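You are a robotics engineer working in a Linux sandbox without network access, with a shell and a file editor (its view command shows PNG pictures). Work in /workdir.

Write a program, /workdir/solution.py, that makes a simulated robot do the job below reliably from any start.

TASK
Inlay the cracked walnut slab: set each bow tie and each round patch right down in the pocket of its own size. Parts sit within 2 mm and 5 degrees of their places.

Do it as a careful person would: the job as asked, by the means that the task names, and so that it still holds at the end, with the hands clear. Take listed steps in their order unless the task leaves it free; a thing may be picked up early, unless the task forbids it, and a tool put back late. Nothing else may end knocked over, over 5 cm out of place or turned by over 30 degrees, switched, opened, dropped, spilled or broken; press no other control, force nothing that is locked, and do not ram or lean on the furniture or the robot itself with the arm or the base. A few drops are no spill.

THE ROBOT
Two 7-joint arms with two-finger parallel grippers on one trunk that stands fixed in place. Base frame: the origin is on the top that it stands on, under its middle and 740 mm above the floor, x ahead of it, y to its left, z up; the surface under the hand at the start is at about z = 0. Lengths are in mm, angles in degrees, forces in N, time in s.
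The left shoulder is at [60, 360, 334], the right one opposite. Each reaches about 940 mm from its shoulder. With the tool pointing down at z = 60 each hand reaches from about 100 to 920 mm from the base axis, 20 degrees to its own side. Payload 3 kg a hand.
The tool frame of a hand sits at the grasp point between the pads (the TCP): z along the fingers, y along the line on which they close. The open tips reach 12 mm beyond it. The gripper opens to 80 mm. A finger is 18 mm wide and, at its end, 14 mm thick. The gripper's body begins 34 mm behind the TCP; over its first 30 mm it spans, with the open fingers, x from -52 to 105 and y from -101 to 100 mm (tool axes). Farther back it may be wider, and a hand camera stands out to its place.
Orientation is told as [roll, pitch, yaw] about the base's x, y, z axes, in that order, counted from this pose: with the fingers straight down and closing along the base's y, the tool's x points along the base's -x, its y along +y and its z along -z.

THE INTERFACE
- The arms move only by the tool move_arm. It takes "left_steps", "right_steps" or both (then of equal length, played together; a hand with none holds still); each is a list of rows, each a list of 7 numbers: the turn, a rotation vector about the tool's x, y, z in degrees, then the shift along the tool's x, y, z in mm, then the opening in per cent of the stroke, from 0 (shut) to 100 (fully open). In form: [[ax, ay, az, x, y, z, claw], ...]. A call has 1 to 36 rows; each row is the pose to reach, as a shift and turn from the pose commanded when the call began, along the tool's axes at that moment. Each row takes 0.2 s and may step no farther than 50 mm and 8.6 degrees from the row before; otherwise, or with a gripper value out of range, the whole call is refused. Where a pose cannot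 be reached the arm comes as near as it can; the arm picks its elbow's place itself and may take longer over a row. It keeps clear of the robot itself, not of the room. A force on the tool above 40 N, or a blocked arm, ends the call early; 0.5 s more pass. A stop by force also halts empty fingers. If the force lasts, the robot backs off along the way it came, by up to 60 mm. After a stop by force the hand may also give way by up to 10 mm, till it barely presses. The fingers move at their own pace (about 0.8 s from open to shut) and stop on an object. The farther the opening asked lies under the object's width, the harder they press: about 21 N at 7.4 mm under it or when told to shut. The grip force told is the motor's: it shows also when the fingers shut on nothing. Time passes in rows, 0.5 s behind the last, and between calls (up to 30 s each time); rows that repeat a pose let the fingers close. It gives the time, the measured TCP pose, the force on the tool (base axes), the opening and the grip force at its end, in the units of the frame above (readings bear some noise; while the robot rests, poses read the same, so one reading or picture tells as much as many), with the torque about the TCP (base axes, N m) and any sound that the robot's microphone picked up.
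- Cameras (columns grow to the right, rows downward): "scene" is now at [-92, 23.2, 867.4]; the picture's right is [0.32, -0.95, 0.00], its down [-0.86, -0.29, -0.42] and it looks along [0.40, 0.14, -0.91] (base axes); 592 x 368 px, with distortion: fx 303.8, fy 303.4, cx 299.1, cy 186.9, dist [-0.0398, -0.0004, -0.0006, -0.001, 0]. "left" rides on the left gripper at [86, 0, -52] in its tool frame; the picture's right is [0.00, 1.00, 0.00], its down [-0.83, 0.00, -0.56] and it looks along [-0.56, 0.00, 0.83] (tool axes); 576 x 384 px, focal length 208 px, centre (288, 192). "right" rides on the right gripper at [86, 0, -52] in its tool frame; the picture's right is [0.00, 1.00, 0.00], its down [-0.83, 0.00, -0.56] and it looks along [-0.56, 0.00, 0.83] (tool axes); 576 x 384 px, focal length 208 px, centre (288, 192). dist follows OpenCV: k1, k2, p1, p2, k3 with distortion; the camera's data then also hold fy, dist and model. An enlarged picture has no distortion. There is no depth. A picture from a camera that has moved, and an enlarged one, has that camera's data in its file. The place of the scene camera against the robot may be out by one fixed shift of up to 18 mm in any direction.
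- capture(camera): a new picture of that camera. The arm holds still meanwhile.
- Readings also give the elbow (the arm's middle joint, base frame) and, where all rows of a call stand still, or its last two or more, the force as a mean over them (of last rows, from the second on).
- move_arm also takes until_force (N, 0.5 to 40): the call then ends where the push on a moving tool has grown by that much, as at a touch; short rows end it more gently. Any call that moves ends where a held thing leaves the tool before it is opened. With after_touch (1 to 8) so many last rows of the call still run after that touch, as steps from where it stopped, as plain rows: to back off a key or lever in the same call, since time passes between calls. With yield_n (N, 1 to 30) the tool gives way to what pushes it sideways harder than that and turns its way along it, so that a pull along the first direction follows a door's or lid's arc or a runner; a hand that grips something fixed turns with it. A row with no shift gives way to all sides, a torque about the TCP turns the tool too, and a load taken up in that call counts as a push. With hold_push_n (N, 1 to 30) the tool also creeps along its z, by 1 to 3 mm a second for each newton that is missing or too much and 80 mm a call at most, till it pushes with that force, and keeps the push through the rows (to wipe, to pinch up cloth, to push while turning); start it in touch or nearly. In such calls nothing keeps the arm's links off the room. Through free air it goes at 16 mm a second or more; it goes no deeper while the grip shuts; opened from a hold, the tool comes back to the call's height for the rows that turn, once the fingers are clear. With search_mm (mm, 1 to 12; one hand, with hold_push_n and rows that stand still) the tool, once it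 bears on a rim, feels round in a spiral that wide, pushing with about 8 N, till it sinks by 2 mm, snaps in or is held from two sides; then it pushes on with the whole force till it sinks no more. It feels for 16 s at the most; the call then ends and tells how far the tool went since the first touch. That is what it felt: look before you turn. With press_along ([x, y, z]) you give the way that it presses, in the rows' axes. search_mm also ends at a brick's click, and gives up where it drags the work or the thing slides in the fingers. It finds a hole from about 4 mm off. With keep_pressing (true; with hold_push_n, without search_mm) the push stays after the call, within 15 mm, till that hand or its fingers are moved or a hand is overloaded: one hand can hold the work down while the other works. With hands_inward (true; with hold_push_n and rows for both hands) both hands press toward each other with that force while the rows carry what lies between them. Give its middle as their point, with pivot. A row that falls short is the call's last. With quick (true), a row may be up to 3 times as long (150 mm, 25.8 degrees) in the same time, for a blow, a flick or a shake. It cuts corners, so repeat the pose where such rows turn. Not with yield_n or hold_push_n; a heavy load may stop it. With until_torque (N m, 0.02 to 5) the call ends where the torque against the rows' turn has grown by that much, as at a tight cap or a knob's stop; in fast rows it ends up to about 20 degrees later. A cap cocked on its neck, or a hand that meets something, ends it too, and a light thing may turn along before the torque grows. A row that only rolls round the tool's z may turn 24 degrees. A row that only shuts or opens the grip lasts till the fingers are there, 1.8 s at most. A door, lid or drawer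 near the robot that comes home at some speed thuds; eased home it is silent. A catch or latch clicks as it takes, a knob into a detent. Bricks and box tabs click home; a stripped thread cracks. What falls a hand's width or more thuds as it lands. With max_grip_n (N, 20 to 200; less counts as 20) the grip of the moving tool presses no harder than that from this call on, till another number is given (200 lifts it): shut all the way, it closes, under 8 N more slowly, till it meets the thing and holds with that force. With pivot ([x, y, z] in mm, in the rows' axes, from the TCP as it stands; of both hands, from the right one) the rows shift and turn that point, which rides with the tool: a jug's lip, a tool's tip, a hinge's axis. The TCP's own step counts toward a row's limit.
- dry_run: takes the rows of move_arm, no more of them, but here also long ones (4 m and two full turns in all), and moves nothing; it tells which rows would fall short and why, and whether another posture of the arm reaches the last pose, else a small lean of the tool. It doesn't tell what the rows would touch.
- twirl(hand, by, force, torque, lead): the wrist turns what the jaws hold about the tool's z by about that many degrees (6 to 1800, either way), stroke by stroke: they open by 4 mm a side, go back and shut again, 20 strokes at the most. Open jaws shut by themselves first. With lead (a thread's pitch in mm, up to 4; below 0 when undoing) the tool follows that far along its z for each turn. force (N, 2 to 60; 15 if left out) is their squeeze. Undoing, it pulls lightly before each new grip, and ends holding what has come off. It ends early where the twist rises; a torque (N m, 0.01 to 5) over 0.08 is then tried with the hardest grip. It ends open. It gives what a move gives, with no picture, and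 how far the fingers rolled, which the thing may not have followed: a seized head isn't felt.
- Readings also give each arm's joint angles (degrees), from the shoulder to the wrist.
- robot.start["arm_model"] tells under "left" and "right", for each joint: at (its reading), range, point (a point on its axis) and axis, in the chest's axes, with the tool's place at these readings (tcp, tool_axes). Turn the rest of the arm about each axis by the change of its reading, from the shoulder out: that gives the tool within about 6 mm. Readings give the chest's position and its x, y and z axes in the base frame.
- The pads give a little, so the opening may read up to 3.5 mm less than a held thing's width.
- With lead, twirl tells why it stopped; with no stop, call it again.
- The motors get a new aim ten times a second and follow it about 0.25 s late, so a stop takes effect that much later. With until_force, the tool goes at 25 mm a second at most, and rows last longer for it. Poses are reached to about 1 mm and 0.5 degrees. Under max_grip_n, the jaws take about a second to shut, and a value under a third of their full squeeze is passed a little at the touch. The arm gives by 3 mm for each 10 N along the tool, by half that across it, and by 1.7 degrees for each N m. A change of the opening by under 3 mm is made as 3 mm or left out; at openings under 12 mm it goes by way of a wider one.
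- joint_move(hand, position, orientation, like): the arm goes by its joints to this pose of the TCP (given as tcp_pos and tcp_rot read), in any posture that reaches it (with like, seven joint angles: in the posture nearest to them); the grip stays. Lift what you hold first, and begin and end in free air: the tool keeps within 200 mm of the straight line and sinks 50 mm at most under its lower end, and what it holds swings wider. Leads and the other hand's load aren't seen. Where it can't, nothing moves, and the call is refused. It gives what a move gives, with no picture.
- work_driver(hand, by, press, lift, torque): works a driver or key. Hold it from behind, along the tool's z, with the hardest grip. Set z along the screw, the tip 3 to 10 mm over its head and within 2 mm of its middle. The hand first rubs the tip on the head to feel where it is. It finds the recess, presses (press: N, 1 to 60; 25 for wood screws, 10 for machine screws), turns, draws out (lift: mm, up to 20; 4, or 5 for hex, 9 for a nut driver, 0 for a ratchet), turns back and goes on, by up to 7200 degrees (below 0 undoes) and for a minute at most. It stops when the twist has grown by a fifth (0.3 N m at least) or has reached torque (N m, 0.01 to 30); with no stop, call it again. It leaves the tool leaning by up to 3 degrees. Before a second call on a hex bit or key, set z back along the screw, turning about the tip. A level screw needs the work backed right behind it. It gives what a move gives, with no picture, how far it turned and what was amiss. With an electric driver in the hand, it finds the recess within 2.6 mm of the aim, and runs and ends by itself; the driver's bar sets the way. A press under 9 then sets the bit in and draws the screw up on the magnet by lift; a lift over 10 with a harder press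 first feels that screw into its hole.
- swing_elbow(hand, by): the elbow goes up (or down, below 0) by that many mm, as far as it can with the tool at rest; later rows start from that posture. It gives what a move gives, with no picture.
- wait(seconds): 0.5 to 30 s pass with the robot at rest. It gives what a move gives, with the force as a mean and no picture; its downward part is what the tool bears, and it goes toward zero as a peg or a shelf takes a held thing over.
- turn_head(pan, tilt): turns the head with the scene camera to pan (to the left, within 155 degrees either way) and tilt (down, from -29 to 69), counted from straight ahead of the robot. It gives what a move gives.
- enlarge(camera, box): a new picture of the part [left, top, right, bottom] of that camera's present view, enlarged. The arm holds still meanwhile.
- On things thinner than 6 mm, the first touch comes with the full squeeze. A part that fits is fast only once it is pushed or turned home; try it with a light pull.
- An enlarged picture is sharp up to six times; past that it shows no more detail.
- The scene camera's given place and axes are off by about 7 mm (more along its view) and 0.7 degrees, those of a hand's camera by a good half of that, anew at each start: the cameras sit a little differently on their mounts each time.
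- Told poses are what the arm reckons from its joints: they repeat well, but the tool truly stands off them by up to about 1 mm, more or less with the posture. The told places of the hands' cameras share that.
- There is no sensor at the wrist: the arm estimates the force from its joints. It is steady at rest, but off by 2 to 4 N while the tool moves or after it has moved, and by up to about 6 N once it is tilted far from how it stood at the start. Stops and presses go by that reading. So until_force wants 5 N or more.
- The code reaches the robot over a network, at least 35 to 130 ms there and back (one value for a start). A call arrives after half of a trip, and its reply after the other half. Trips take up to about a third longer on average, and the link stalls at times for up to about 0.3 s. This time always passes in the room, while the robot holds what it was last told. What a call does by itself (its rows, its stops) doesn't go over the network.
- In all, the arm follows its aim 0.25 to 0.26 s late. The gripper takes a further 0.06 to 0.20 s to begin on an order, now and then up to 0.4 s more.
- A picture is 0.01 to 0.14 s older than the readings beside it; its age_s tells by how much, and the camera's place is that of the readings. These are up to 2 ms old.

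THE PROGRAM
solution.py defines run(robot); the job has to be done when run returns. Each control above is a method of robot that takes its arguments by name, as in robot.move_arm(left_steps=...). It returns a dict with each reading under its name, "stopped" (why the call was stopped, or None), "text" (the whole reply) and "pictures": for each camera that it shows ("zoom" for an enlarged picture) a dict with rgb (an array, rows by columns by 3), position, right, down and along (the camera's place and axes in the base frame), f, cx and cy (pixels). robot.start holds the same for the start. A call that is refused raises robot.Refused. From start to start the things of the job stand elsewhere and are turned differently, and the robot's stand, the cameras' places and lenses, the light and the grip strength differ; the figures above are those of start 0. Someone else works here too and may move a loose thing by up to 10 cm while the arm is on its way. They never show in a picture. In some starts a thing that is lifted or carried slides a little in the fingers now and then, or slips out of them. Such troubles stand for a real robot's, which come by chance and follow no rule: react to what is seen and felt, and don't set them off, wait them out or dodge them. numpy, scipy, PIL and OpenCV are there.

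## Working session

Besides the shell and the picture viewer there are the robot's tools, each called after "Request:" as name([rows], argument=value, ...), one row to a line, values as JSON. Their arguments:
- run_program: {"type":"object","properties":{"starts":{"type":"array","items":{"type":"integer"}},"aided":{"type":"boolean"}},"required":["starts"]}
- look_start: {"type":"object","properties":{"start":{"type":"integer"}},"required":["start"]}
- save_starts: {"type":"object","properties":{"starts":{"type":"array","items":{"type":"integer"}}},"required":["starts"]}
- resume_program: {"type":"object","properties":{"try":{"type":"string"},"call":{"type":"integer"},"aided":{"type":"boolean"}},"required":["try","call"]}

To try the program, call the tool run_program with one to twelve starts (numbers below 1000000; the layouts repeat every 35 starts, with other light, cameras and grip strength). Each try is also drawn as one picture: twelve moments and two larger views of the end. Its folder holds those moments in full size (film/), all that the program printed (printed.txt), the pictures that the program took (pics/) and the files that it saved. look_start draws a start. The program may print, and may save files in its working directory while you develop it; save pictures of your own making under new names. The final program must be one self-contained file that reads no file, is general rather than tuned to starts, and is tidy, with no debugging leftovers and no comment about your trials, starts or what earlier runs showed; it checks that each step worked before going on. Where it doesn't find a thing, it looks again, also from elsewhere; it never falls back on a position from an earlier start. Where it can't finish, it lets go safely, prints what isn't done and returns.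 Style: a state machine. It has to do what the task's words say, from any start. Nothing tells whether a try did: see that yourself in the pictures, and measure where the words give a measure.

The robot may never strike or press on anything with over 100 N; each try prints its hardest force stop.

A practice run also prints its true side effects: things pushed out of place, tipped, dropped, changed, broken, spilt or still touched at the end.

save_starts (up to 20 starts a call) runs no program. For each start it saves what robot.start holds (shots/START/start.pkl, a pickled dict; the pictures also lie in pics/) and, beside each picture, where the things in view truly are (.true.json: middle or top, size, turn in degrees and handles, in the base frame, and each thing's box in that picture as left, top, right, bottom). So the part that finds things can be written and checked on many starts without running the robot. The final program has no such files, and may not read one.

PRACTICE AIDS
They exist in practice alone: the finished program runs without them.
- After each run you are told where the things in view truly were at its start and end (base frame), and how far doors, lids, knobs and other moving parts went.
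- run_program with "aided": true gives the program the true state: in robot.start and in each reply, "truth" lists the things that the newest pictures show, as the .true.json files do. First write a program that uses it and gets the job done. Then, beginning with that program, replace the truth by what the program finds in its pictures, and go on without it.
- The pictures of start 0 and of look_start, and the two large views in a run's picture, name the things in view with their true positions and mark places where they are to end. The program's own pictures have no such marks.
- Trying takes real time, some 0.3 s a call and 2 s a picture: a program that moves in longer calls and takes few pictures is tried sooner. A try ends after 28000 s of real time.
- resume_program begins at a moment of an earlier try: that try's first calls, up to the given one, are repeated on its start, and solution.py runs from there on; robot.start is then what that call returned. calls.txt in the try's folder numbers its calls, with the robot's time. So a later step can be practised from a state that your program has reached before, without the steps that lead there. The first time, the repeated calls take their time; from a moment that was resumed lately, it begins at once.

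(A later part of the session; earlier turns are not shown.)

```bash
cd /workdir; cat src/e_find.py; cat dev/log.py; cat dev/p1.py; cat dev/build.sh
```

```text
# ------------------------------------------------------------------ finding things

@dataclass(eq=False)
class Part:
    kind: tuple
    pose: np.ndarray

    @property
    def box(self):
        return Box(self.pose, half_size(self.kind))


@dataclass(eq=False)
class Pocket:
    kind: tuple
    pose: np.ndarray  # at the middle of its rim
    filled: bool = False
    failures: int = 0

    @property
    def seat(self):
        return moved(self.pose, [0, 0, THICK / 2 - POCKET_DEPTH])


def leaflet_boxes(pose):
    """Boxes that cover a folded leaflet standing at a pose, with room to spare."""
    length, depth, height = LEAFLET_SIZE
    return [Box(pose @ frame([0, 0, (k + 0.5) * height / 5]),
                np.array([length / 2, depth / 2 * (1 - k / 5), height / 10]) + 8) for k in range(5)]


def top_view(views, mask_of, points):
    """A mask over a grid of points, as all the views that show a point agree on it."""
    plan = np.full(points.shape[:2], np.inf)
    for view in views:
        plan = np.where(visible(view, points), np.minimum(plan, view.sample(mask_of(view), points)), plan)
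    return np.where(np.isfinite(plan), plan, 0)


def find_slab(views):
    """The box of the slab, or None."""
    low = np.array([50, -650])
    plan = np.uint8(top_view(views, View.walnut, grid(low, [700, 650], SLAB_TOP)) > 0.5)
    plan = cv2.morphologyEx(plan, cv2.MORPH_CLOSE, np.ones((9, 9)))
    plan = cv2.morphologyEx(plan, cv2.MORPH_OPEN, np.ones((35, 35)))
    for outline in cv2.findContours(plan, cv2.RETR_EXTERNAL, cv2.CHAIN_APPROX_SIMPLE)[0]:
        middle, size, yaw = cv2.minAreaRect(outline)
        if np.abs(np.sort(size)[::-1] - SLAB_SIZE).max() < 45:
            pose = upright([*(low + middle), SLAB_TOP / 2], yaw + 90 * (size[0] < size[1]))
            return Box(pose, np.array([*SLAB_SIZE, SLAB_TOP]) / 2)
    return None


def find_leaflet(view, slab):
    """The pose of the leaflet, from the line where its paper meets the bench, or None."""
    x, y = slab.pose[:2, 3]
    points = grid([x + SLAB_SIZE[1] / 2, y - 480], [x + WORK_AREA[0], y + 480], 0)
    paper = cv2.morphologyEx(np.uint8(top_view([view], View.paper, points) > 0.5),
                             cv2.MORPH_OPEN, np.ones((7, 3)))
    rows = np.flatnonzero(paper.any(1))
    front = points[rows, paper[rows].argmax(1)]
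    foot, best = front[:0], 0
    for yaw in np.arange(-35, 35, 0.5):
        depth = front @ turn([0, 0, yaw])[:, 0]
        near = np.abs(depth[::8, None] - depth) < 2.5
        if near.sum(1).max(initial=0) > len(foot):
            foot, best = front[near[near.sum(1).argmax()]], yaw
    if len(foot) < 0.7 * LEAFLET_SIZE[0]:
        return None
    axes = turn([0, 0, best])
    ends = np.percentile(foot @ axes[:, 1], [0.5, 99.5])
    if abs(ends[1] - ends[0] - LEAFLET_SIZE[0]) > 25:
        return None
    return upright(axes @ [np.mean(foot @ axes[:, 0]) + LEAFLET_SIZE[1] / 2, ends.mean(), 0], best + 90)


def fit_pocket(view, kind, guess, stretch=1e-4):
    spin = 3 if kind[0] == "tie" else 0
    return fit_shape(view, -view.light / 0.7, pocket_shape(kind), guess, [3, 3, 0.3, 0, 0, spin],
                     stretch=stretch)


def find_pockets(view, slab):
    """The empty pockets that a view shows whole."""
    outline = apply(slab.pose, corners(slab.half))
    low = np.round(outline.min(0)[:2])
    points = grid(low, outline.max(0)[:2], SLAB_TOP)
    light = np.uint8(view.sample(view.light, points) * 40)
    dark = (cv2.medianBlur(light, 81).astype(float) - light) / 40
    plan = ramp(dark, 0.2, 0.55) * visible(view, points) * (slab.distance(points - [0, 0, 20]) < -8)
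    pockets = []
    for kind, place, yaw, _ in find_outlines(plan, low, KINDS, 0.5):
        fit = fit_pocket(view, kind, upright([*place, SLAB_TOP], yaw), stretch=0.04)
        if fit.seen > 0.9 and fit.agree > 0.5:
            pockets.append(Pocket(kind, fit.pose))
    return pockets


def calibrate(views, sightings, pockets):
    """The camera's mount and the pockets' places that make several views agree.

    sightings holds the pockets found in each view.  Also gives the median misfit in mm.
    """
    pairs = []
    for view, found in zip(views, sightings):
        for seen, (i, pocket) in product(found, enumerate(pockets)):
            if seen.kind == pocket.kind and apart(seen.pose, pocket.pose) < 22:
                pairs.append((view, i, view.project(seen.pose[:3, 3])))
    start = np.array([p.pose[:3, 3] for p in pockets])

    def places(x):
        return start + np.c_[x[6:].reshape(-1, 2), np.zeros(len(start))]

    def misfit(x):
        at, mount = places(x), step(x[:6])
        return np.concatenate([(view.project(at[i], view.told @ mount) - uv) / view.pixels_per_mm(at[i])
                               for view, i, uv in pairs])
    doubt = np.r_[6, 6, 8, 0.6, 0.6, 0.6, np.full(2 * len(start), 15)] / 0.3
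    x = least_squares(lambda x: np.r_[misfit(x), x / doubt], np.zeros(len(doubt)),
                      loss="soft_l1", f_scale=0.3).x
    return step(x[:6]), places(x), np.median(np.abs(misfit(x)))


def fit_part(view, mask, kind, guess, reach=4.0):
    """Fit a part that rests on a level face."""
    spin = 4 if kind[0] == "tie" else 0
    return fit_shape(view, mask, part_shape(kind), guess, [3, 3, 0.3, 0, 0, spin], reach, stretch=0.004)


def find_parts(view, low, high, slab):
    """The loose parts in an area, on the bench or on the slab."""
    low = np.round(low)
    floor = grid(low, high, SLAB_TOP / 2)
    floor[..., 2] = SLAB_TOP * (slab.distance(floor) < -3)
    foot, top = floor + [0, 0, 3], floor + [0, 0, THICK - 3]
    shown = visible(view, top)
    parts = []
    for form in ("tie", "round"):
        mask, kinds = view.stuff(form), [k for k in KINDS if k[0] == form]
        plan = np.minimum(view.sample(mask, foot), view.sample(mask, top)) * shown
        for kind, place, yaw, _ in find_outlines(plan, low, kinds, 0.5):
            column, row = np.int32(place - low)
            guess = upright(floor[row, column] + [0, 0, THICK / 2], yaw)
            fits = {k: fit_part(view, mask, k, guess) for k in kinds if abs(k[1] - kind[1]) <= 12}
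            kind, fit = max(fits.items(), key=lambda item: item[1].agree)
            if fit.seen > 0.6 and fit.agree > 0.5:
                parts.append(Part(kind, fit.pose))
    return parts



# ---- dev only: logging wrapper
import pickle as _pk, time as _tm
_PICS=[]; _VERB=[1]
class _Rob:
    def __init__(s,r): s._r=r; s.start=r.start; s.Refused=r.Refused; s.last=dict(r.start); s.n=0; s.truth=r.start.get('truth')
    def __getattr__(s,name):
        f=getattr(s._r,name)
        def call(**kw):
            s.n+=1
            try: r=f(**kw)
            except s.Refused as e:
                print(f'#{s.n} {name} REFUSED {e}'); raise
            s.last.update({k:v for k,v in r.items() if k!='pictures'})
            if r.get('truth') and r.get('pictures'): s.truth=r['truth']
            if name in('capture','enlarge'):
                h=kw['camera']; p=dict(r['pictures']['zoom' if name=='enlarge' else h]); p['cam']=h; p['tag']=f'#{s.n}'; p['truth']=r.get('truth')
                p['read']={k:v for k,v in s.last.items() if k.startswith(h+'_')}; _PICS.append(p)
                if _VERB[0]: print(f'#{s.n} {name} {h} pic{len(_PICS)-1}')
            elif name!='dry_run':
                extra=[l for l in r['text'].split('\n') if l and not l.startswith(('left_','right_','chest','head','time_s','left joints','right joints'))]
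                h=kw.get('hand') or ('left' if 'left_steps' in kw else 'right')
                o={k:v for k,v in kw.items() if k not in('left_steps','right_steps','hand','position','orientation','like')}
                if _VERB[0]: print(f"#{s.n} t{r['time_s']} {name[:5]} {h[0]} {o or ''}",r[h+'_tcp_pos'],r[h+'_tcp_rot'],'F',r[h+'_contact_force'],'w',r[h+'_width'],'q',[round(v) for v in r[h+'_joint angles']],[e[:110] for e in extra] or r['stopped'] or '')
            return r
        return call
_run=run
def _wrap(name):
    f=getattr(Job,name)
    def g(self):
        t=_tm.process_time(); print(f'== {name.upper()}',self.pocket.kind if self.pocket else ''); r=f(self)
        R=self.room; P=lambda T:np.r_[T[:3,3],yaw_of(T)].round(1).tolist()
        if name=='find_slab' and R.slab: print('  slab',P(R.slab.pose),'cast',[a.cast.round(2) for a in self.arms])
        if name in('map_pockets','calibrate'): print('  pockets',[(p.kind[1],P(p.pose)) for p in R.pockets],'slab',P(R.slab.pose),[np.r_[a.mount[:3,3],turn_of(a.mount[:3,:3])].round(2).tolist() for a in self.arms])
        if name in('survey','recover'): print('  parts',len(R.parts),sorted([(p.kind[1],P(p.pose)) for p in R.parts])[::-1],'leaflet',R.leaflet and P(R.leaflet[0].pose))
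        if name=='choose' and r is State.APPROACH: print('  way',self.arm.name,P(self.way.pose),'tilt',round(tilt_of(self.way.pose)),'cost',round(self.way.cost),'w',self.way.width,self.way.opening,'taker',self.taker and self.taker[0].name)
        if name in('pick','aim') and self.in_hand is not None: print('  inhand',self.in_hand[:3,3].round(1),self.in_hand[:3,2].round(3))
        if name=='aim' and r is State.INSERT: print('  pocket',P(self.pocket.pose),'goal',P(self.goal))
        if _tm.process_time()-t>3: print('  cpu',round(_tm.process_time()-t,1))
        _STATE.append((name,len(_PICS),_cp(self)))
        return r
    setattr(Job,name,g)
_STATE=[]
def _cp(j): return dict(mount={a.name:a.mount for a in j.arms},cast={a.name:a.cast for a in j.arms},slab=j.room.slab and j.room.slab.pose,leaflet=j.room.leaflet and j.room.leaflet[0].pose,pockets=[(p.kind,p.pose,p.filled) for p in j.room.pockets],parts=[(p.kind,p.pose) for p in j.room.parts],in_hand=j.in_hand)
for _s in State: _wrap(_s.name.lower())
_fs=fit_shape
def fit_shape(*a,**k):
    f=_fs(*a,**k); c=_sys._getframe(1).f_code.co_name; c2=_sys._getframe(2).f_code.co_name
    if c=='measure_in_hand' or c2 in('aim','approach'): print(f'  fit {c}',f.pose[:3,3].round(1),round(yaw_of(f.pose),1),'seen',round(f.seen,2),'agree',round(f.agree,2),'scale',round(f.scale,3))
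    return f
_cal=calibrate
def calibrate(v,s,p):
    r=_cal(v,s,p); print('  calib',[len(x) for x in s],'misfit',round(r[2],3),np.r_[r[0][:3,3],turn_of(r[0][:3,:3])].round(2)); return r
import sys as _sys; _sys.stdout=open("log.txt","w",buffering=1)
def run(robot):
    try: _run(_Rob(robot))
    finally: _pk.dump(_PICS,open('pics.pkl','wb')); _pk.dump(_STATE,open('state.pkl','wb'))
import pickle,time,sys,glob,json
for f in sorted(glob.glob('/workdir/src/[a-f]_*.py')): exec(compile(open(f).read(),f,'exec'))
LAY=[(('tie',96),355,157,4),(('tie',84),367,97,-8),(('tie',72),370,41,7),(('tie',72),375,-13,-5),(('tie',60),388,-67,10),(('tie',60),389,-119,-12),(('tie',48),385,-169,8),(('tie',48),387,-217,-15),(('round',35),283,89,0),(('round',30),435,-176,0),(('round',25),293,-91,0),(('round',20),444,64,0),(('round',20),291,-231,0)]
def world(s):
    class R: start=pickle.load(open(f'/workdir/shots/{s}/start.pkl','rb'))
    T={}
    L=[t for f in glob.glob(f'/workdir/shots/{s}/pics/*.true.json') for t in json.load(open(f))['things']]
    for f in glob.glob(f'/workdir/runs/00[67]_start{s}/truth.pkl'): L+=pickle.load(open(f,'rb'))
    for t in L: T[(t['name'],tuple(t['centre']))]=t
    T=list(T.values())
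    arms=[Arm(R,h) for h in SIDE]; room=Room(arms)
    sl=[t for t in T if 'slab' in t['name']]
    c=np.array(sl[0]['centre'][:2]) if sl else np.array([310,-190.])
    room.slab=Box(upright([*c,19.5],90),np.array([235,133,19.5]))
    lf=[t for t in T if t['name']=='leaflet' and abs(t['centre'][1]-c[1])<300]
    room.leaflet=leaflet_boxes(upright([*lf[0]['centre'][:2],0],lf[0]['yaw']) if lf else upright([c[0]+290,c[1],0],90))
    room.pockets=[Pocket(k,upright([x-360+c[0],y+40+c[1],39],a)) for k,x,y,a in LAY]
    for t in T:
        if 'bow tie' in t['name'] or 'round red' in t['name']:
            room.parts.append(Part(('tie' if 'tie' in t['name'] else 'round',int(round(t['size'][0]))),upright([*t['centre'][:2],10.5],t['yaw'])))
    return room,bool(lf)
if __name__=='__main__':
  for s in eval(sys.argv[1]):
    room,lf=world(s); t0=time.time(); out=[]; n=len(room.parts)
    park={a:a.parked for a in room.arms}
    for a in room.arms: a.joints=park[a]
    def go(a,q,balls):
        room.other(a).joints=park[room.other(a)]
        r=room.route(a,q,balls)
        if r is None and len(sys.argv)>2:
            for x in (a.joints,q): print('  X',x.round(),a.chain.place(x)[1][0,:3,3].round(),room.arm_gap(a,x).round(),room.arm_gap(a,x,True).round(),room.hand_gap(a,a.chain.place(x)[1],balls).round())
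        a.joints=q
        return 'X' if r is None else str(len(r))
    for pk in room.pockets:
        P=[p for p in room.parts if p.kind==pk.kind]
        if not P: out.append('-'); pk.filled=True; continue
        w=waist(pk.kind); opts=[]; INS=[]
        for pitch in (0,15,-15):
            if pitch and (INS or pk.kind[0]=='tie') and (opts or pk.kind[0]=='tie'): break
            Hs=seating_holds(pk.kind,pitch)
            for a in room.arms:
                i=room.insertion(a,pk,inv(Hs[0][1]),w)
                if i:
                    INS.append(i); opts+=[(g.cost+i.cost,p,g,i) for p in P for g in [room.grasp(a,p,Hs)] if g]
        if opts:
            c,p,g,i=min(opts,key=lambda o:o[0]); a=g.arm; ins={a:i}; r=go(a,g.posture,hand_balls(g.opening)); room.parts.remove(p); a.joints=room.posture(a,[moved(g.pose,[0,0,42])],near=g.posture)[0]
            r+=go(a,ins[a].posture,hand_balls(g.width,Box(inv(g.pose)@p.pose,half_size(p.kind))))
            if g.cost>120 or ins[a].cost>120 or 'X' in r or tilt_of(g.pose)>1: out.append(f'{a.name[0]}t{tilt_of(g.pose):.0f}:{g.cost:.0f}+{ins[a].cost:.0f}/{r}')
        else:
            tk=cheapest(INS)
            if not tk: out.append('NOINS'); room.parts.remove(P[0]); continue
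            tk=tk.arm
            opts=[(g.cost,p,g) for a in room.arms for p in P for g in [room.grasp(a,p,fetching_holds(p.kind))] if g]
            if not opts: out.append(f'NOGRASP{pk.kind}{[p.pose[:2,3] for p in P]}'); room.parts.remove(P[0]); continue
            c,p,g=min(opts,key=lambda o:o[0]); a=g.arm; r=go(a,g.posture,hand_balls(g.opening)); H=inv(g.pose)@p.pose
            d=room.resting_place(a,p,H,g.width,tk); room.parts.remove(p)
            if d is None: out.append('NOREST'); continue
            r+=go(a,d.posture,hand_balls(g.width,Box(H,half_size(p.kind))))
            out.append(f'[{a.name[0]}{g.cost:.0f} t{tilt_of(g.pose):.0f} w{g.width:.0f} {p.pose[0,3]:.0f},{p.pose[1,3]:.0f} {d.cost:.0f}/{r} {tk.name[0]}]')
        pk.filled=True
    print(s,n,'' if lf else 'nolf',' '.join(out),f'{time.time()-t0:.0f}s',flush=True)
#!/bin/bash
# dev/build.sh [dev] : concatenate src/ into solution.py; with "dev" the logging wrapper is appended
cd /workdir; cat src/[a-g]_*.py > solution.py
[ "$1" = dev ] && cat dev/log.py $2 >> solution.py
python3 -m py_compile solution.py && wc -l solution.py
```

```bash
cd /workdir/runs/013_start4; grep -n -A14 "APPROACH ('tie', 84)" log.txt | head -60; grep -n -B14 -A3 "RECOVER" log.txt | cut -c1-260
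```

```text
181:== APPROACH ('tie', 84)
182-#134 t194.8 joint l  [492.9, 260.4, 176.0] [-0.7, -0.2, 12.6] F [-1.0, 0.2, -1.3] w 0.0 q [27, -2, -14, 148, 0, 34, 25] 
183-#135 t196.5 joint l  [549.0, 438.1, 294.2] [-0.4, -0.1, 21.0] F [-1.5, -0.8, -1.5] w 0.0 q [-6, -6, -3, 132, 0, 54, 12] 
184-#136 t198.2 joint l  [489.9, 619.9, 430.1] [-0.2, 0.0, 29.9] F [-0.8, -0.6, -2.7] w 0.0 q [-30, -11, -1, 116, 0, 75, -1] 
185-#137 t200.6 joint r  [494.4, -482.1, 418.9] [-0.2, -0.3, -15.0] F [1.7, 2.3, -2.4] w 80.0 q [-14, -20, -2, 127, -1, 73, 0] 
186-#138 t201.9 joint r  [460.0, -360.3, 400.1] [-0.1, 0.0, 0.1] F [0.5, 0.7, -0.8] w 80.0 q [2, -28, -2, 137, -1, 72, 1] 
187-#139 t203.2 joint r  [525.9, -207.4, 352.9] [-5.7, 1.5, 25.6] F [0.4, 1.8, -0.6] w 80.0 q [16, -10, 4, 127, -6, 64, -3] 
188-#140 t204.7 joint r  [514.6, -15.5, 276.8] [-6.6, 2.9, 52.7] F [2.3, 1.8, -1.4] w 80.0 q [32, 8, 7, 117, -10, 57, -8] 
189-#141 t206.2 joint r  [407.0, 167.8, 177.6] [-4.7, 2.9, 79.3] F [0.5, 1.7, -0.8] w 80.0 q [46, 26, 13, 107, -15, 50, -12] 
190-#142 joint_move REFUSED it found no way there; nothing moved
191-#143 t207.6 wait r {'seconds': 0.6} [407.4, 167.6, 177.8] [-4.6, 2.8, 79.8] F [0.2, 0.2, -0.5] w 80.0 q [46, 26, 13, 107, -15, 49, -12] 
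192-#144 t209.2 move_ r {'until_force': 15} [406.9, 168.1, 202.3] [-4.6, 2.8, 79.8] F [0.7, 1.9, 0.3] w 80.0 q [45, 24, 14, 107, -14, 52, -13] 
193-#145 t210.5 joint r  [321.5, 240.6, 135.5] [-2.7, 1.9, 92.6] F [1.5, 0.4, -2.0] w 80.0 q [51, 34, 17, 102, -18, 47, -14] 
194-#146 joint_move REFUSED it found no way there; nothing moved
195-#147 t211.9 wait r {'seconds': 0.6} [321.8, 240.3, 135.4] [-2.7, 1.8, 92.6] F [0.8, -0.3, -1.4] w 80.0 q [51, 34, 17, 102, -18, 47, -14] 
--
203:== APPROACH ('tie', 84)
204-#152 t219.9 joint r  [290.3, 262.6, 145.5] [0.4, 2.5, 156.6] F [0.6, 0.5, 2.6] w 80.0 q [53, 35, 20, 100, -18, 49, -75] 
205-#153 joint_move REFUSED it found no way there; nothing moved
206-#154 t221.3 wait r {'seconds': 0.6} [290.4, 262.6, 145.4] [0.4, 2.5, 156.5] F [0.6, 0.5, 2.6] w 80.0 q [53, 35, 20, 100, -18, 49, -75] 
207-#155 t222.9 move_ r {'until_force': 15} [290.5, 262.7, 170.6] [0.4, 2.5, 156.5] F [1.2, 1.9, -0.8] w 80.0 q [52, 32, 20, 99, -17, 52, -76] 
208-#156 joint_move REFUSED it found no way there; nothing moved
209-#157 t224.3 wait r {'seconds': 0.6} [290.4, 262.7, 170.3] [0.4, 2.5, 156.5] F [1.1, 1.9, -0.8] w 80.0 q [52, 32, 20, 99, -17, 52, -76] 
210-#158 t225.9 move_ r {'until_force': 15} [290.3, 262.2, 195.1] [0.4, 2.5, 156.5] F [1.3, 1.2, -0.7] w 80.0 q [52, 30, 21, 99, -16, 54, -76] 
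211-#159 joint_move REFUSED it found no way there; nothing moved
212-#160 t227.3 wait r {'seconds': 0.6} [290.2, 262.3, 195.0] [0.4, 2.5, 156.5] F [1.2, 1.3, -0.6] w 80.0 q [52, 30, 21, 99, -16, 54, -76] 
213-#161 t229.0 move_ r {'until_force': 15} [290.4, 262.3, 220.6] [0.4, 2.5, 156.5] F [0.1, 1.0, -1.6] w 80.0 q [51, 28, 22, 98, -15, 57, -77] 
214-84 mm bow tie: no way to it
215-== CHOOSE ('tie', 84)
216-  way right [217.4, 292.6, 23.5, -75.3] tilt 0 cost 106 w 17.439999999999998 33.44 taker None
217:== APPROACH ('tie', 84)
218-#162 joint_move REFUSED it found no way there; nothing moved
219-#163 t230.5 wait r {'seconds': 0.6} [290.3, 262.3, 220.7] [0.4, 2.5, 156.5] F [0.2, 1.2, -1.6] w 80.0 q [51, 28, 22, 98, -15, 57, -77] 
220-#164 t232.1 move_ r {'until_force': 15} [289.9, 261.9, 245.4] [0.4, 2.5, 156.5] F [0.8, -0.7, -1.9] w 80.0 q [51, 27, 23, 97, -14, 60, -78] 
221-#165 joint_move REFUSED it found no way there; nothing moved
222-#166 t233.5 wait r {'seconds': 0.6} [290.0, 262.0, 245.2] [0.4, 2.5, 156.5] F [0.8, -0.8, -1.8] w 80.0 q [51, 27, 23, 97, -14, 60, -78] 
223-#167 t235.2 move_ r {'until_force': 15} [290.5, 262.3, 270.1] [0.4, 2.5, 156.5] F [1.7, 2.3, -0.4] w 80.0 q [51, 25, 23, 95, -14, 63, -78] 
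224-#168 joint_move REFUSED it found no way there; nothing moved
225-#169 t236.5 wait r {'seconds': 0.6} [290.5, 262.3, 270.0] [0.4, 2.5, 156.5] F [1.6, 2.3, -0.3] w 80.0 q [51, 25, 23, 95, -14, 63, -78] 
226-#170 t238.2 move_ r {'until_force': 15} [290.5, 262.1, 295.0] [0.4, 2.5, 156.5] F [1.2, 0.9, 0.1] w 80.0 q [50, 24, 24, 93, -13, 66, -79] 
227-84 mm bow tie: no way to it
228-== CHOOSE ('tie', 84)
229-  way right [217.4, 292.6, 23.5, 104.7] tilt 0 cost 115 w 17.439999999999998 33.44 taker None
230:== APPROACH ('tie', 84)
231-#171 joint_move REFUSED it found no way there; nothing moved
232-#172 t239.7 wait r {'seconds': 0.6} [290.4, 262.1, 294.8] [0.4, 2.5, 156.5] F [1.2, 1.0, 0.0] w 80.0 q [50, 24, 24, 93, -13, 66, -79] 
233-#173 t241.3 move_ r {'until_force': 15} [290.8, 261.9, 320.8] [0.4, 2.5, 156.5] F [-0.2, 0.3, -0.7] w 80.0 q [50, 23, 24, 91, -12, 69, -79] 
234-#174 joint_move REFUSED it found no way there; nothing moved
235-#175 t242.7 wait r {'seconds': 0.6} [290.8, 262.1, 320.6] [0.4, 2.5, 156.5] F [-0.2, 0.2, -0.7] w 80.0 q [50, 23, 24, 91, -12, 69, -79] 
236-#176 t244.4 move_ r {'until_force': 15} [289.8, 262.0, 345.7] [0.4, 2.5, 156.5] F [1.9, 0.4, -1.6] w 80.0 q [50, 22, 24, 89, -12, 72, -80] 
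237-#177 joint_move REFUSED it found no way there; nothing moved
238-#178 t245.8 wait r {'seconds': 0.6} [289.9, 261.9, 345.4] [0.4, 2.5, 156.5] F [1.9, 0.4, -1.5] w 80.0 q [50, 22, 24, 89, -12, 72, -80] 
239-#179 t247.5 move_ r {'until_force': 15} [290.6, 261.6, 370.4] [0.4, 2.5, 156.5] F [2.1, -0.3, -0.3] w 80.0 q [50, 22, 25, 86, -12, 76, -80] 
240-84 mm bow tie: no way to it
241-== CHOOSE ('tie', 84)
242-  way left [217.4, 292.6, 23.5, -75.3] tilt 0 cost 173 w 17.439999999999998 33.44 taker None
243:== APPROACH ('tie', 84)
244-#180 t249.1 joint r  [467.6, 125.6, 383.5] [-0.4, 4.2, 119.9] F [1.0, 2.4, 1.3] w 80.0 q [34, 15, 20, 92, -9, 76, -64] 
245-#181 t250.4 joint r  [582.1, -59.8, 397.5] [-2.0, 4.1, 82.3] F [0.2, 0.4, -0.8] w 80.0 q [22, 8, 9, 98, -6, 75, -49] 
246-#182 t251.9 joint r  [622.3, -263.6, 411.1] [-3.1, 3.2, 45.2] F [2.3, 0.0, -1.8] w 80.0 q [12, 2, -1, 104, -4, 75, -33] 
91-#73 t111.8 move_ l  [313.7, -355.3, 65.3] [0.2, 0.0, -84.2] F [-2.0, 1.7, -3.3] w 35.2 q [69, 58, 3, 68, -3, 54, -12] 
92-#74 enlarge left pic22
93-  fit fit_part [ 311.4 -356.7   10.7] -84.0 seen 1.0 agree 0.76 scale 1.005
94-== PICK ('tie', 96)
95-#75 t113.3 move_ l {'until_force': 10} [311.7, -356.6, 49.4] [-0.4, 0.1, -84.2] F [-0.9, 1.8, -2.1] w 35.2 q [68, 60, 3, 67, -3, 54, -12] 
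96-#76 t115.0 move_ l {'until_force': 10} [311.3, -356.9, 24.1] [0.1, 0.0, -84.2] F [-1.4, 0.3, -2.4] w 35.2 q [69, 63, 3, 65, -3, 52, -12] 
97-#77 t116.4 move_ l  [311.2, -356.8, 23.6] [0.1, 0.0, -84.2] F [-1.3, 0.4, -2.3] w 18.6 q [69, 63, 3, 65, -3, 52, -12] 
98-#78 t117.7 move_ l  [311.2, -355.6, 64.8] [0.1, 0.0, -83.7] F [-1.1, 1.6, -3.7] w 18.6 q [69, 58, 3, 68, -4, 54, -11] 
99-#79 enlarge left pic23
100-  fit measure_in_hand [ 310.3 -355.3   52.8] -84.0 seen 0.65 agree 0.83 scale 1.0
101-  inhand [ 0.4 -0.9 12. ] [-0.     0.003 -1.   ]
102-== CARRY ('tie', 96)
103-#80 t119.3 joint l  [363.2, -304.9, 74.4] [0.4, 0.0, -72.7] F [-1.4, 1.7, -1.0] w 0.0 q [65, 51, 1, 80, -2, 49, -6] ['stopped (left hand): the held thing left the tool; the commanded pose is now the measured one']
104-#81 t120.5 wait r {'seconds': 0.6} [489.8, -619.7, 430.3] [0.0, -0.1, -29.9] F [1.4, 0.9, -1.3] w 80.0 q [-30, -11, -1, 116, 0, 74, -1] 
105:== RECOVER ('tie', 96)
106-96 mm bow tie: slipped out of the fingers
107-  parts 12 [(84, [217.4, 292.2, 10.5, -75.2]), (72, [440.6, -404.9, 10.5, -83.3]), (72, [379.0, 294.0, 10.5, 86.3]), (60, [516.1, 303.0, 10.5, -76.5]), (60, [147.6, -246.5, 10.5, 87.3]), (48, [388.0, -359.8, 10.5, -84.4]), (48, [285.0, 282.3, 10.5, 86.4]),
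108-== CHOOSE ('tie', 96)
--
754-#538 enlarge right pic58
755-  fit fit_part [328.7 344.5  10.6] 0.0 seen 1.0 agree 1.0 scale 1.001
756-== PICK ('round', 35)
757-#539 t714.3 move_ r {'until_force': 10} [329.3, 344.6, 48.8] [0.0, 0.0, -0.1] F [0.2, 1.5, -1.0] w 50.8 q [69, 59, 0, 69, 0, 52, 69] 
758-#540 t715.9 move_ r {'until_force': 10} [328.5, 344.2, 23.4] [0.0, 0.0, -0.1] F [0.2, 2.1, 0.0] w 50.8 q [69, 62, 0, 68, 0, 50, 69] 
759-#541 t717.4 move_ r  [328.5, 344.2, 23.3] [0.0, 0.0, 0.4] F [-0.1, 2.3, 0.3] w 34.0 q [69, 62, 0, 68, 0, 50, 69] 
760-#542 t718.6 move_ r  [328.3, 344.8, 66.4] [-0.1, 0.0, -0.1] F [2.0, -0.2, -1.4] w 34.0 q [69, 57, 0, 70, 0, 53, 69] 
761-#543 enlarge right pic59
762-  fit measure_in_hand [328.5 343.9  53.3] -0.5 seen 0.86 agree 0.9 scale 1.0
763-  inhand [-0.2 -0.9 13.1] [ 0.004 -0.002 -1.   ]
764-== CARRY ('round', 35)
765-#544 t721.0 joint r  [328.2, 307.5, 76.3] [-0.2, 0.2, 47.9] F [1.9, 1.5, -1.3] w 34.0 q [67, 49, 1, 83, -1, 48, 21] 
766-#545 t722.3 joint r  [327.7, 297.3, 78.5] [-0.1, 0.1, 59.3] F [0.4, 1.4, -0.8] w 0.0 q [68, 47, -1, 87, 0, 46, 8] ['stopped (right hand): the held thing left the tool; the commanded pose is now the measured one']
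767-#546 t723.5 wait r {'seconds': 0.6} [327.6, 297.2, 78.4] [-0.1, 0.1, 59.3] F [0.3, 1.4, -0.9] w 0.0 q [68, 47, -1, 87, 0, 47, 8] 
768:== RECOVER ('round', 35)
769-35 mm round patch: slipped out of the fingers
770-  parts 6 [(84, [217.4, 292.6, 10.5, -75.3]), (60, [140.0, -201.9, 10.5, 90.0]), (30, [299.7, -477.9, 10.5, 0.0]), (25, [435.1, -324.5, 10.5, 0.0]), (20, [465.8, 306.5, 10.5, 0.0]), (20, [248.8, 385.1, 10.5, -0.0])] leaflet [662.0, 35.5, 26.5, 92.0]
771-== CHOOSE ('round', 35)
--
900-#639 enlarge left pic74
901-  fit fit_part [ 433.5 -324.8   10.7] 0.0 seen 1.0 agree 1.0 scale 1.005
902-== PICK ('round', 25)
903-#640 t860.4 move_ l {'until_force': 10} [434.3, -324.6, 49.0] [-0.2, 0.1, 120.1] F [-0.2, 0.3, -1.0] w 40.8 q [60, 66, 3, 56, -3, 58, -177] 
904-#641 t862.0 move_ l {'until_force': 10} [433.0, -324.6, 23.9] [-0.2, 0.1, 120.1] F [-0.5, 0.8, -0.4] w 40.8 q [60, 69, 3, 54, -4, 57, -177] 
905-#642 t863.5 move_ l  [433.0, -324.6, 24.0] [-0.2, 0.1, 120.0] F [-0.4, 0.9, -0.5] w 24.0 q [60, 69, 3, 54, -4, 57, -177] 
906-#643 t864.7 move_ l  [434.0, -324.4, 64.9] [0.2, -0.2, 120.1] F [-1.8, 0.9, -2.5] w 24.0 q [59, 64, 4, 56, -4, 60, -177] 
907-#644 enlarge left pic75
908-  fit measure_in_hand [ 433.6 -325.7   52.2] 0.1 seen 0.81 agree 0.85 scale 1.0
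909-  inhand [ 1.   0.9 12.7] [ 0.     0.003 -1.   ]
910-== CARRY ('round', 25)
911-#645 t866.4 joint l  [433.3, -324.9, 95.9] [0.2, -0.2, 120.0] F [-0.4, 0.3, -2.7] w 24.0 q [59, 61, 4, 58, -4, 61, -177] 
912-#646 t867.6 joint l  [421.5, -315.5, 98.5] [0.3, 0.0, 128.8] F [-0.6, 0.4, -1.9] w 0.0 q [59, 57, 4, 66, -4, 58, -168] ['stopped (left hand): the held thing left the tool; the commanded pose is now the measured one']
913-#647 t868.9 wait r {'seconds': 0.6} [489.9, -620.1, 429.8] [0.0, -0.2, -29.9] F [1.0, 2.4, -1.2] w 0.0 q [-29, -11, -2, 116, 0, 74, -1] 
914:== RECOVER ('round', 25)
915-25 mm round patch: slipped out of the fingers
916-  parts 8 [(84, [355.2, 162.5, 49.5, 4.2]), (84, [217.9, 292.6, 10.5, -75.2]), (60, [389.6, -114.7, 49.5, -12.4]), (60, [142.1, -201.3, 10.5, -88.2]), (48, [388.5, -220.5, 49.5, -14.4]), (48, [384.8, -163.1, 49.5, 7.6]), (20, [465.7, 306.4, 10.5, -0.0]), (
917-== CHOOSE ('round', 25)
```

```bash
cd /workdir/runs/013_start4; sed -n 243,300p log.txt | cut -c1-200 | grep -v wait; echo ......; awk '/== CHOOSE \(.tie., 60\)/{c++} c>=2' log.txt | head -130 | cut -c1-330 | grep -v wait
```

```text
== APPROACH ('tie', 84)
#180 t249.1 joint r  [467.6, 125.6, 383.5] [-0.4, 4.2, 119.9] F [1.0, 2.4, 1.3] w 80.0 q [34, 15, 20, 92, -9, 76, -64] 
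#181 t250.4 joint r  [582.1, -59.8, 397.5] [-2.0, 4.1, 82.3] F [0.2, 0.4, -0.8] w 80.0 q [22, 8, 9, 98, -6, 75, -49] 
#182 t251.9 joint r  [622.3, -263.6, 411.1] [-3.1, 3.2, 45.2] F [2.3, 0.0, -1.8] w 80.0 q [12, 2, -1, 104, -4, 75, -33] 
#183 t253.6 joint r  [587.7, -459.8, 422.7] [-2.2, 1.1, 7.6] F [0.4, 0.9, -1.8] w 80.0 q [-14, -4, 4, 110, -2, 75, -17] 
#184 t255.6 joint r  [491.0, -619.3, 429.6] [0.1, 0.2, -29.9] F [1.0, 0.8, -0.4] w 80.0 q [-30, -10, -1, 116, 0, 75, -1] 
#185 t257.4 joint l  [594.2, 430.7, 345.5] [-32.3, -1.6, 31.8] F [-0.2, 1.7, -1.0] w 0.0 q [-19, -6, 3, 128, 40, 54, -7] 
#186 t259.2 joint l  [587.2, 320.4, 246.8] [-45.2, 8.8, 51.2] F [-0.3, 1.1, -1.0] w 0.0 q [-9, -2, 10, 141, 80, 32, -13] 
#187 t261.0 joint l  [454.5, 283.0, 122.4] [-29.0, 15.7, 79.4] F [0.5, 1.4, -2.0] w 0.0 q [-1, 2, 17, 154, 120, 12, -19] 
#188 joint_move REFUSED it found no way there; nothing moved
#190 t264.0 move_ l {'until_force': 15} [454.5, 282.5, 146.4] [-29.0, 15.8, 79.3] F [0.0, 0.3, -3.5] w 0.0 q [0, -3, 18, 156, 110, 12, -7] 
#191 joint_move REFUSED it found no way there; nothing moved
#193 t267.1 move_ l {'until_force': 15} [454.7, 282.4, 172.1] [-29.0, 15.7, 79.8] F [0.9, 0.7, -2.7] w 0.0 q [1, -9, 17, 159, 100, 12, 6] 
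#194 t268.6 joint l  [354.8, 293.8, 100.2] [-17.0, 10.7, 94.0] F [0.5, 0.8, -1.2] w 0.0 q [2, -1, 23, 162, 131, 2, -10] 
#195 joint_move REFUSED it found no way there; nothing moved
#197 t271.6 move_ l {'until_force': 15} [354.7, 293.5, 124.3] [-17.0, 10.7, 93.9] F [-0.7, 0.5, -3.4] w 0.0 q [14, -9, 16, 170, 104, 2, 22] 
84 mm bow tie: no way to it
== CHOOSE ('tie', 84)
  way left [217.4, 292.6, 23.5, 104.7] tilt 0 cost 173 w 17.439999999999998 33.44 taker None
== APPROACH ('tie', 84)
#198 t273.8 joint l  [411.7, 263.2, 135.9] [-17.7, -1.4, 62.0] F [-1.2, 1.3, -2.0] w 0.0 q [20, -6, 8, 168, 53, 0, 36] 
#199 t275.9 joint l  [417.1, 198.7, 134.5] [-14.1, -10.8, 28.6] F [-1.0, 0.7, -2.7] w 0.0 q [26, -3, -1, 168, 0, -2, 52] 
#200 t278.0 joint l  [357.8, 155.6, 112.4] [-7.3, -14.0, -6.2] F [-0.2, 0.5, -1.5] w 0.0 q [28, 0, -7, 167, -55, -4, 69] 
#201 t280.1 joint l  [268.0, 185.9, 82.3] [-1.8, -9.8, -41.0] F [0.4, 0.6, -2.7] w 0.0 q [34, 3, -16, 167, -107, -7, 84] 
#202 joint_move REFUSED it found no way there; nothing moved
#204 t282.2 move_ l {'until_force': 15} [268.3, 186.7, 83.6] [-1.8, -9.9, -41.0] F [0.6, 0.1, -2.8] w 0.0 q [34, 3, -17, 167, -106, -7, 83] ["left hand out of reach, approached as far as the arm can: 
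#205 joint_move REFUSED it found no way there; nothing moved
#207 t286.2 move_ l {'until_force': 15} [268.6, 186.8, 108.3] [-1.8, -9.7, -41.5] F [-0.9, 0.8, -2.4] w 0.0 q [112, 7, -89, 160, -133, -16, 117] 
#208 t287.9 joint l  [242.2, 248.1, 80.9] [1.0, -3.0, -58.0] F [-0.8, -0.4, -3.1] w 0.0 q [84, 8, -67, 164, -140, -13, 101] 
#209 joint_move REFUSED it found no way there; nothing moved
#211 t290.9 move_ l {'until_force': 15} [242.0, 247.4, 105.6] [0.9, -2.9, -57.9] F [0.0, 0.9, -2.4] w 0.0 q [120, 7, -98, 162, -155, -18, 120] 
84 mm bow tie: no way to it
== CHOOSE ('tie', 84)
  way right [217.4, 292.6, 23.5, -75.3] tilt 0 cost 186 w 17.439999999999998 33.44 taker None
== APPROACH ('tie', 84)
#212 t293.1 joint l  [467.9, 243.0, 148.1] [21.2, -24.4, -38.8] F [-1.9, 0.3, -2.5] w 0.0 q [77, 2, -68, 151, -115, 6, 88] 
#213 t295.0 joint l  [598.7, 422.5, 254.2] [34.2, -27.2, -10.8] F [-2.5, -0.2, -2.4] w 0.0 q [44, -2, -49, 139, -77, 28, 59] 
#214 t296.8 joint l  [557.4, 590.1, 345.7] [26.0, -15.1, 20.8] F [-1.2, -0.4, -1.6] w 0.0 q [6, -6, -24, 128, -39, 51, 29] 
#215 t298.7 joint l  [490.0, 620.2, 430.1] [-0.2, 0.0, 29.8] F [-0.7, 0.5, -2.8] w 0.0 q [-31, -11, 0, 116, 0, 74, -1] 
#216 t301.1 joint r  [494.6, -480.7, 418.8] [0.2, 0.0, -15.2] F [1.5, 0.4, -0.4] w 80.0 q [-14, -20, -2, 127, 0, 73, 0] 
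#217 t302.4 joint r  [459.7, -359.5, 399.9] [-0.2, -0.3, 0.1] F [2.2, 1.0, -0.9] w 80.0 q [2, -29, -2, 137, -1, 71, 1] 
#218 t303.7 joint r  [525.8, -207.2, 353.7] [-5.6, 1.2, 25.9] F [0.3, 2.1, 0.5] w 80.0 q [16, -10, 4, 127, -6, 64, -4] 
#219 t305.8 joint r  [514.4, -16.1, 277.3] [-6.8, 2.7, 52.6] F [0.1, 1.4, 0.2] w 80.0 q [31, 8, 8, 117, -10, 57, -8] 
#220 t307.9 joint r  [407.2, 168.4, 178.3] [-4.5, 2.5, 79.6] F [3.0, 1.4, -0.5] w 80.0 q [45, 26, 13, 107, -14, 49, -12] 
#221 joint_move REFUSED it found no way there; nothing moved
#223 t310.9 move_ r {'until_force': 15} [407.7, 168.6, 203.1] [-4.5, 2.4, 79.6] F [0.3, 0.5, -0.6] w 80.0 q [45, 24, 14, 107, -14, 52, -13] 
#224 t312.1 joint r  [322.8, 241.7, 136.6] [-2.6, 2.0, 92.2] F [0.4, 0.5, -1.8] w 80.0 q [52, 34, 17, 102, -17, 48, -14] 
#225 joint_move REFUSED it found no way there; nothing moved
#227 t315.1 move_ r {'until_force': 15} [322.5, 241.6, 161.1] [-2.6, 1.8, 92.2] F [1.7, 1.9, -1.2] w 80.0 q [51, 32, 18, 102, -16, 50, -15] 
#228 joint_move REFUSED it found no way there; nothing moved
......
== CHOOSE ('tie', 60)
  way left [145.5, -248.0, 19.5, -92.8] tilt 15 cost 59 w 13.6 29.6 taker left
== APPROACH ('tie', 60)
#373 t507.1 joint l  [146.0, -236.9, 59.4] [13.1, -7.3, -153.7] F [-0.5, 2.3, -2.2] w 30.0 q [72, 32, 8, 125, -6, 9, -68] 
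#374 joint_move REFUSED it found no way there; nothing moved
#376 t510.1 move_ l {'until_force': 15} [146.1, -235.9, 84.4] [13.1, -7.3, -153.5] F [-1.5, 0.9, -2.8] w 30.0 q [71, 29, 9, 126, -6, 11, -68] 
#377 joint_move REFUSED it found no way there; nothing moved
#379 t513.2 move_ l {'until_force': 15} [146.6, -236.8, 109.5] [13.1, -7.3, -153.5] F [0.1, 0.7, -3.2] w 30.0 q [70, 26, 10, 126, -5, 14, -69] 
#380 joint_move REFUSED it found no way there; nothing moved
#382 t516.5 move_ l {'until_force': 15} [146.5, -236.2, 134.6] [13.1, -7.3, -153.5] F [-0.4, 1.0, -2.5] w 30.0 q [71, 22, 10, 127, -2, 17, -71] 
60 mm bow tie: no way to it
== CHOOSE ('tie', 60)
  way left [145.5, -248.0, 19.5, 177.2] tilt 15 cost 67 w 60 76 taker left
== APPROACH ('tie', 60)
#383 t519.4 joint l  [178.0, -206.6, 122.9] [-1.7, -9.3, -102.1] F [-0.9, 0.5, -2.2] w 30.0 q [64, 22, 14, 127, 1, 24, -28] 
#384 t521.2 joint l  [200.9, -175.9, 114.4] [-9.0, 2.6, -52.5] F [-2.2, 0.7, -2.0] w 30.0 q [57, 22, 16, 127, 7, 32, 14] 
#385 t523.0 joint l  [216.3, -144.7, 110.7] [0.1, 14.9, -2.6] F [-2.4, 1.1, -2.5] w 30.0 q [51, 21, 18, 127, 11, 39, 57] 
#386 joint_move REFUSED it found no way there; nothing moved
#388 t526.0 move_ l {'until_force': 15} [216.1, -144.4, 134.9] [0.0, 14.9, -2.7] F [-1.2, 0.6, -2.1] w 30.0 q [51, 18, 19, 127, 12, 42, 57] 
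#389 joint_move REFUSED it found no way there; nothing moved
#391 t529.1 move_ l {'until_force': 15} [216.4, -144.4, 160.1] [0.0, 14.9, -2.7] F [-2.3, 1.2, -3.3] w 30.0 q [50, 15, 19, 127, 12, 46, 58] 
#392 joint_move REFUSED it found no way there; nothing moved
#394 t532.1 move_ l {'until_force': 15} [216.4, -144.5, 185.4] [0.0, 14.9, -2.7] F [-0.9, 0.9, -2.5] w 30.0 q [50, 12, 20, 126, 13, 49, 58] 
60 mm bow tie: no way to it
== CHOOSE ('tie', 60)
  way left [145.5, -248.0, 25.2, 177.2] tilt 9 cost 104 w 60 76 taker left
== APPROACH ('tie', 60)
#395 joint_move REFUSED it found no way there; nothing moved
#397 t536.2 move_ l {'until_force': 15} [216.6, -144.2, 210.3] [0.0, 14.9, -2.7] F [-1.1, 0.8, -2.3] w 30.0 q [50, 10, 20, 126, 13, 52, 58] 
#398 joint_move REFUSED it found no way there; nothing moved
#400 t539.3 move_ l {'until_force': 15} [216.4, -144.8, 235.4] [0.0, 14.9, -2.7] F [-1.3, 1.2, -2.4] w 30.0 q [49, 7, 20, 124, 14, 56, 58] 
#401 joint_move REFUSED it found no way there; nothing moved
#403 t542.3 move_ l {'until_force': 15} [217.0, -144.5, 261.0] [0.0, 14.9, -2.7] F [-0.8, 1.2, -3.3] w 30.0 q [49, 5, 20, 123, 14, 59, 58] 
60 mm bow tie: no way to it
== CHOOSE ('tie', 60)
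  way left [145.5, -248.0, 25.2, -2.8] tilt 9 cost 104 w 60 76 taker left
== APPROACH ('tie', 60)
#404 t545.6 joint l  [202.2, -187.4, 198.5] [-10.4, 3.0, -62.0] F [-0.9, 1.5, -1.3] w 30.0 q [59, 14, 14, 122, 10, 46, 4] 
#405 t547.7 joint l  [177.9, -220.3, 131.5] [-2.2, -7.4, -121.3] F [-1.0, 1.3, -0.3] w 30.0 q [70, 23, 8, 121, 7, 33, -50] 
#406 joint_move REFUSED it found no way there; nothing moved
#408 t550.7 move_ l {'until_force': 15} [177.8, -219.6, 156.5] [-2.2, -7.4, -121.2] F [-0.7, 1.3, -2.9] w 30.0 q [70, 20, 8, 121, 7, 35, -50] 
#409 joint_move REFUSED it found no way there; nothing moved
#411 t553.7 move_ l {'until_force': 15} [177.5, -220.1, 181.2] [-2.2, -7.4, -121.2] F [-1.2, 1.5, -3.3] w 30.0 q [69, 17, 8, 121, 7, 38, -49] 
#412 joint_move REFUSED it found no way there; nothing moved
#414 t556.7 move_ l {'until_force': 15} [178.0, -220.1, 206.6] [-2.2, -7.4, -121.2] F [-0.4, 1.1, -3.4] w 30.0 q [69, 15, 9, 120, 7, 42, -49] 
60 mm bow tie: no way to it
== CHOOSE ('tie', 60)
  way left [145.5, -248.0, 23.9, -92.8] tilt 31 cost 114 w 13.6 29.6 taker left
== APPROACH ('tie', 60)
#415 t559.7 joint l  [174.0, -235.4, 141.4] [12.2, -1.6, -169.3] F [-1.2, 0.6, -0.4] w 30.0 q [74, 22, 4, 124, 0, 22, -91] 
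#416 joint_move REFUSED it found no way there; nothing moved
#418 t562.8 move_ l {'until_force': 15} [174.6, -235.1, 163.9] [12.2, -1.7, -169.1] F [0.3, 0.7, -2.4] w 30.0 q [74, 19, 5, 124, 0, 25, -91] ['left hand out of reach, approached as far as the arm can: row 2 (row 2: the arm would meet the other arm; shor']
#419 joint_move REFUSED it found no way there; nothing moved
#421 t565.0 move_ l {'until_force': 15} [174.5, -235.1, 163.7] [12.2, -1.7, -169.1] F [0.3, 0.7, -2.3] w 30.0 q [74, 19, 5, 124, 0, 25, -91] ['left hand out of reach, approached as far as the arm can: row 1 (row 1: the arm would meet the other arm; shor']
#422 joint_move REFUSED it found no way there; nothing moved
#424 t567.2 move_ l {'until_force': 15} [174.5, -235.1, 163.7] [12.2, -1.7, -169.1] F [0.4, 0.6, -2.4] w 30.0 q [74, 19, 5, 124, 0, 25, -91] ['left hand out of reach, approached as far as the arm can: row 1 (row 1: the arm would meet the other arm; shor']
60 mm bow tie: no way to it
== CHOOSE ('tie', 60)
  way left [144.1, -274.9, 19.5, 87.2] tilt 15 cost 114 w 22.8 38.8 taker left
== APPROACH ('tie', 60)
#425 joint_move REFUSED it found no way there; nothing moved
#427 t570.6 move_ l {'until_force': 15} [174.5, -235.1, 163.7] [12.2, -1.7, -169.1] F [0.4, 0.6, -2.3] w 30.0 q [74, 19, 5, 124, 0, 25, -91] ['left hand out of reach, approached as far as the arm can: row 1 (row 1: the arm would meet the other arm; shor']
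#428 joint_move REFUSED it found no way there; nothing moved
#430 t572.8 move_ l {'until_force': 15} [174.5, -235.1, 163.6] [12.2, -1.7, -169.1] F [0.4, 0.6, -2.4] w 30.0 q [74, 19, 5, 124, 0, 25, -91] ['left hand out of reach, approached as far as the arm can: row 1 (row 1: the arm would meet the other arm; shor']
#431 joint_move REFUSED it found no way there; nothing moved
#433 t575.0 move_ l {'until_force': 15} [174.5, -235.1, 163.7] [12.2, -1.7, -169.1] F [0.4, 0.6, -2.4] w 30.0 q [74, 19, 5, 124, 0, 25, -91] ['left hand out of reach, approached as far as the arm can: row 1 (row 1: the arm would meet the other arm; shor']
60 mm bow tie: no way to it
== CHOOSE ('tie', 60)
  way left [146.8, -221.0, 19.5, 87.2] tilt 15 cost 118 w 22.8 38.8 taker left
== APPROACH ('tie', 60)
#434 t578.4 joint l  [161.5, -225.9, 110.0] [8.9, -10.0, -131.8] F [-1.1, 0.2, -1.2] w 30.0 q [73, 24, 7, 127, -1, 16, -51] 
#435 t580.1 joint l  [146.9, -210.6, 60.0] [-0.1, -14.9, -92.7] F [-1.1, 1.6, -2.3] w 30.0 q [74, 30, 7, 130, 2, 6, -15] 
#436 t581.4 move_ l  [146.9, -210.6, 60.0] [0.0, -14.9, -92.7] F [-1.3, 1.8, -2.4] w 39.0 q [74, 30, 6, 130, 2, 6, -15] 
#437 enlarge left pic47
  fit fit_part [ 145.4 -247.4   11.3] 87.1 seen 1.0 agree 0.89 scale 1.003
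== PICK ('tie', 60)
#438 t582.8 move_ l {'until_force': 10} [147.8, -213.5, 44.4] [0.0, -14.9, -92.7] F [-1.2, 1.9, -2.0] w 39.0 q [74, 32, 6, 128, 1, 5, -14] 
#439 t584.5 move_ l {'until_force': 10} [146.6, -220.5, 19.7] [-0.1, -15.2, -93.1] F [0.0, 2.1, -1.8] w 39.0 q [75, 37, 6, 126, 1, 3, -15] 
#440 t585.9 move_ l  [146.1, -220.5, 19.6] [-0.1, -15.2, -93.1] F [-0.3, 1.9, -2.1] w 21.8 q [75, 37, 6, 126, 1, 3, -15] 
#441 t587.1 move_ l  [147.2, -208.9, 59.9] [-0.1, -15.1, -93.1] F [0.2, 1.3, -2.4] w 21.8 q [73, 30, 7, 130, 1, 6, -15] 
#442 enlarge left pic48
  fit measure_in_hand [ 146.  -235.8   51.5] 88.4 seen 0.82 agree 0.63 scale 1.0
  fit measure_in_hand [ 146.  -235.8   51.5] 88.4 seen 0.82 agree 0.62 scale 1.0
  fit measure_in_hand [ 146.  -235.4   57.3] 88.3 seen 0.83 agree 0.21 scale 1.0
  fit measure_in_hand [ 146.  -234.9   48.2] 88.5 seen 0.78 agree 0.35 scale 1.0
  inhand [-23.7   0.   15.1] [-0.262 -0.    -0.965]
== SET_DOWN ('tie', 60)
#443 t588.7 joint l  [140.3, -175.1, 73.4] [-0.1, -15.2, -90.3] F [1.0, 1.1, -2.8] w 21.8 q [73, 24, 8, 138, -1, 3, -10] 
#444 enlarge left pic49
  fit measure_in_hand [ 140.1 -202.4   65.2] 91.3 seen 0.82 agree 0.45 scale 1.0
  fit measure_in_hand [ 140.1 -202.4   65.2] 91.3 seen 0.82 agree 0.47 scale 1.0
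  fit measure_in_hand [ 140.1 -201.    70.4] 91.2 seen 0.85 agree 0.38 scale 1.0
  fit measure_in_hand [ 139.9 -200.1   62.2] 91.4 seen 0.77 agree 0.3 scale 1.0
#445 t589.9 move_ l  [139.6, -174.7, 31.0] [-0.1, -15.3, -89.7] F [1.0, 2.3, -1.5] w 21.8 q [75, 31, 6, 136, -2, -2, -9] 
#446 t591.9 move_ l {'until_force': 6} [140.1, -174.9, 19.7] [0.3, -15.2, -89.9] F [-1.1, 1.7, -0.3] w 21.8 q [76, 33, 4, 135, -2, -3, -8] ['stopped in row 6 (left hand): the force on the tool changed by as much as was asked; the commanded pose now li']
#448 t594.6 move_ l  [140.1, -174.9, 19.6] [0.3, -15.2, -89.9] F [-1.0, 1.6, -0.9] w 38.8 q [76, 33, 4, 135, -2, -3, -8] 
#449 t595.9 move_ l  [140.4, -175.3, 73.6] [-0.1, -15.3, -90.3] F [-0.1, 1.7, -3.3] w 38.8 q [73, 24, 8, 138, -2, 3, -9] 
== CHOOSE ('tie', 60)
  way left [140.0, -201.9, 23.5, -90.0] tilt 0 cost 16 w 13.6 29.6 taker None
== APPROACH ('tie', 60)
#450 t598.2 joint l  [141.4, -184.7, 67.4] [8.7, -5.0, -150.6] F [-0.5, 0.9, -2.9] w 38.8 q [73, 26, 7, 133, -5, 12, -66] 
#451 joint_move REFUSED it found no way there; nothing moved
#453 t601.2 move_ l {'until_force': 15} [141.8, -185.2, 92.2] [8.7, -5.1, -150.5] F [-0.1, 0.7, -3.2] w 38.8 q [72, 22, 8, 134, -5, 15, -66] 
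#454 joint_move REFUSED it found no way there; nothing moved
#456 t604.3 move_ l {'until_force': 15} [141.7, -185.1, 117.5] [8.7, -5.1, -150.5] F [-0.7, 0.9, -3.2] w 38.8 q [73, 18, 8, 134, -2, 18, -68] 
#457 joint_move REFUSED it found no way there; nothing moved
#459 t607.3 move_ l {'until_force': 15} [141.7, -184.7, 142.5] [8.7, -5.1, -150.6] F [-0.9, 1.2, -3.4] w 38.8 q [72, 15, 9, 134, -1, 21, -68] 
60 mm bow tie: no way to it
```

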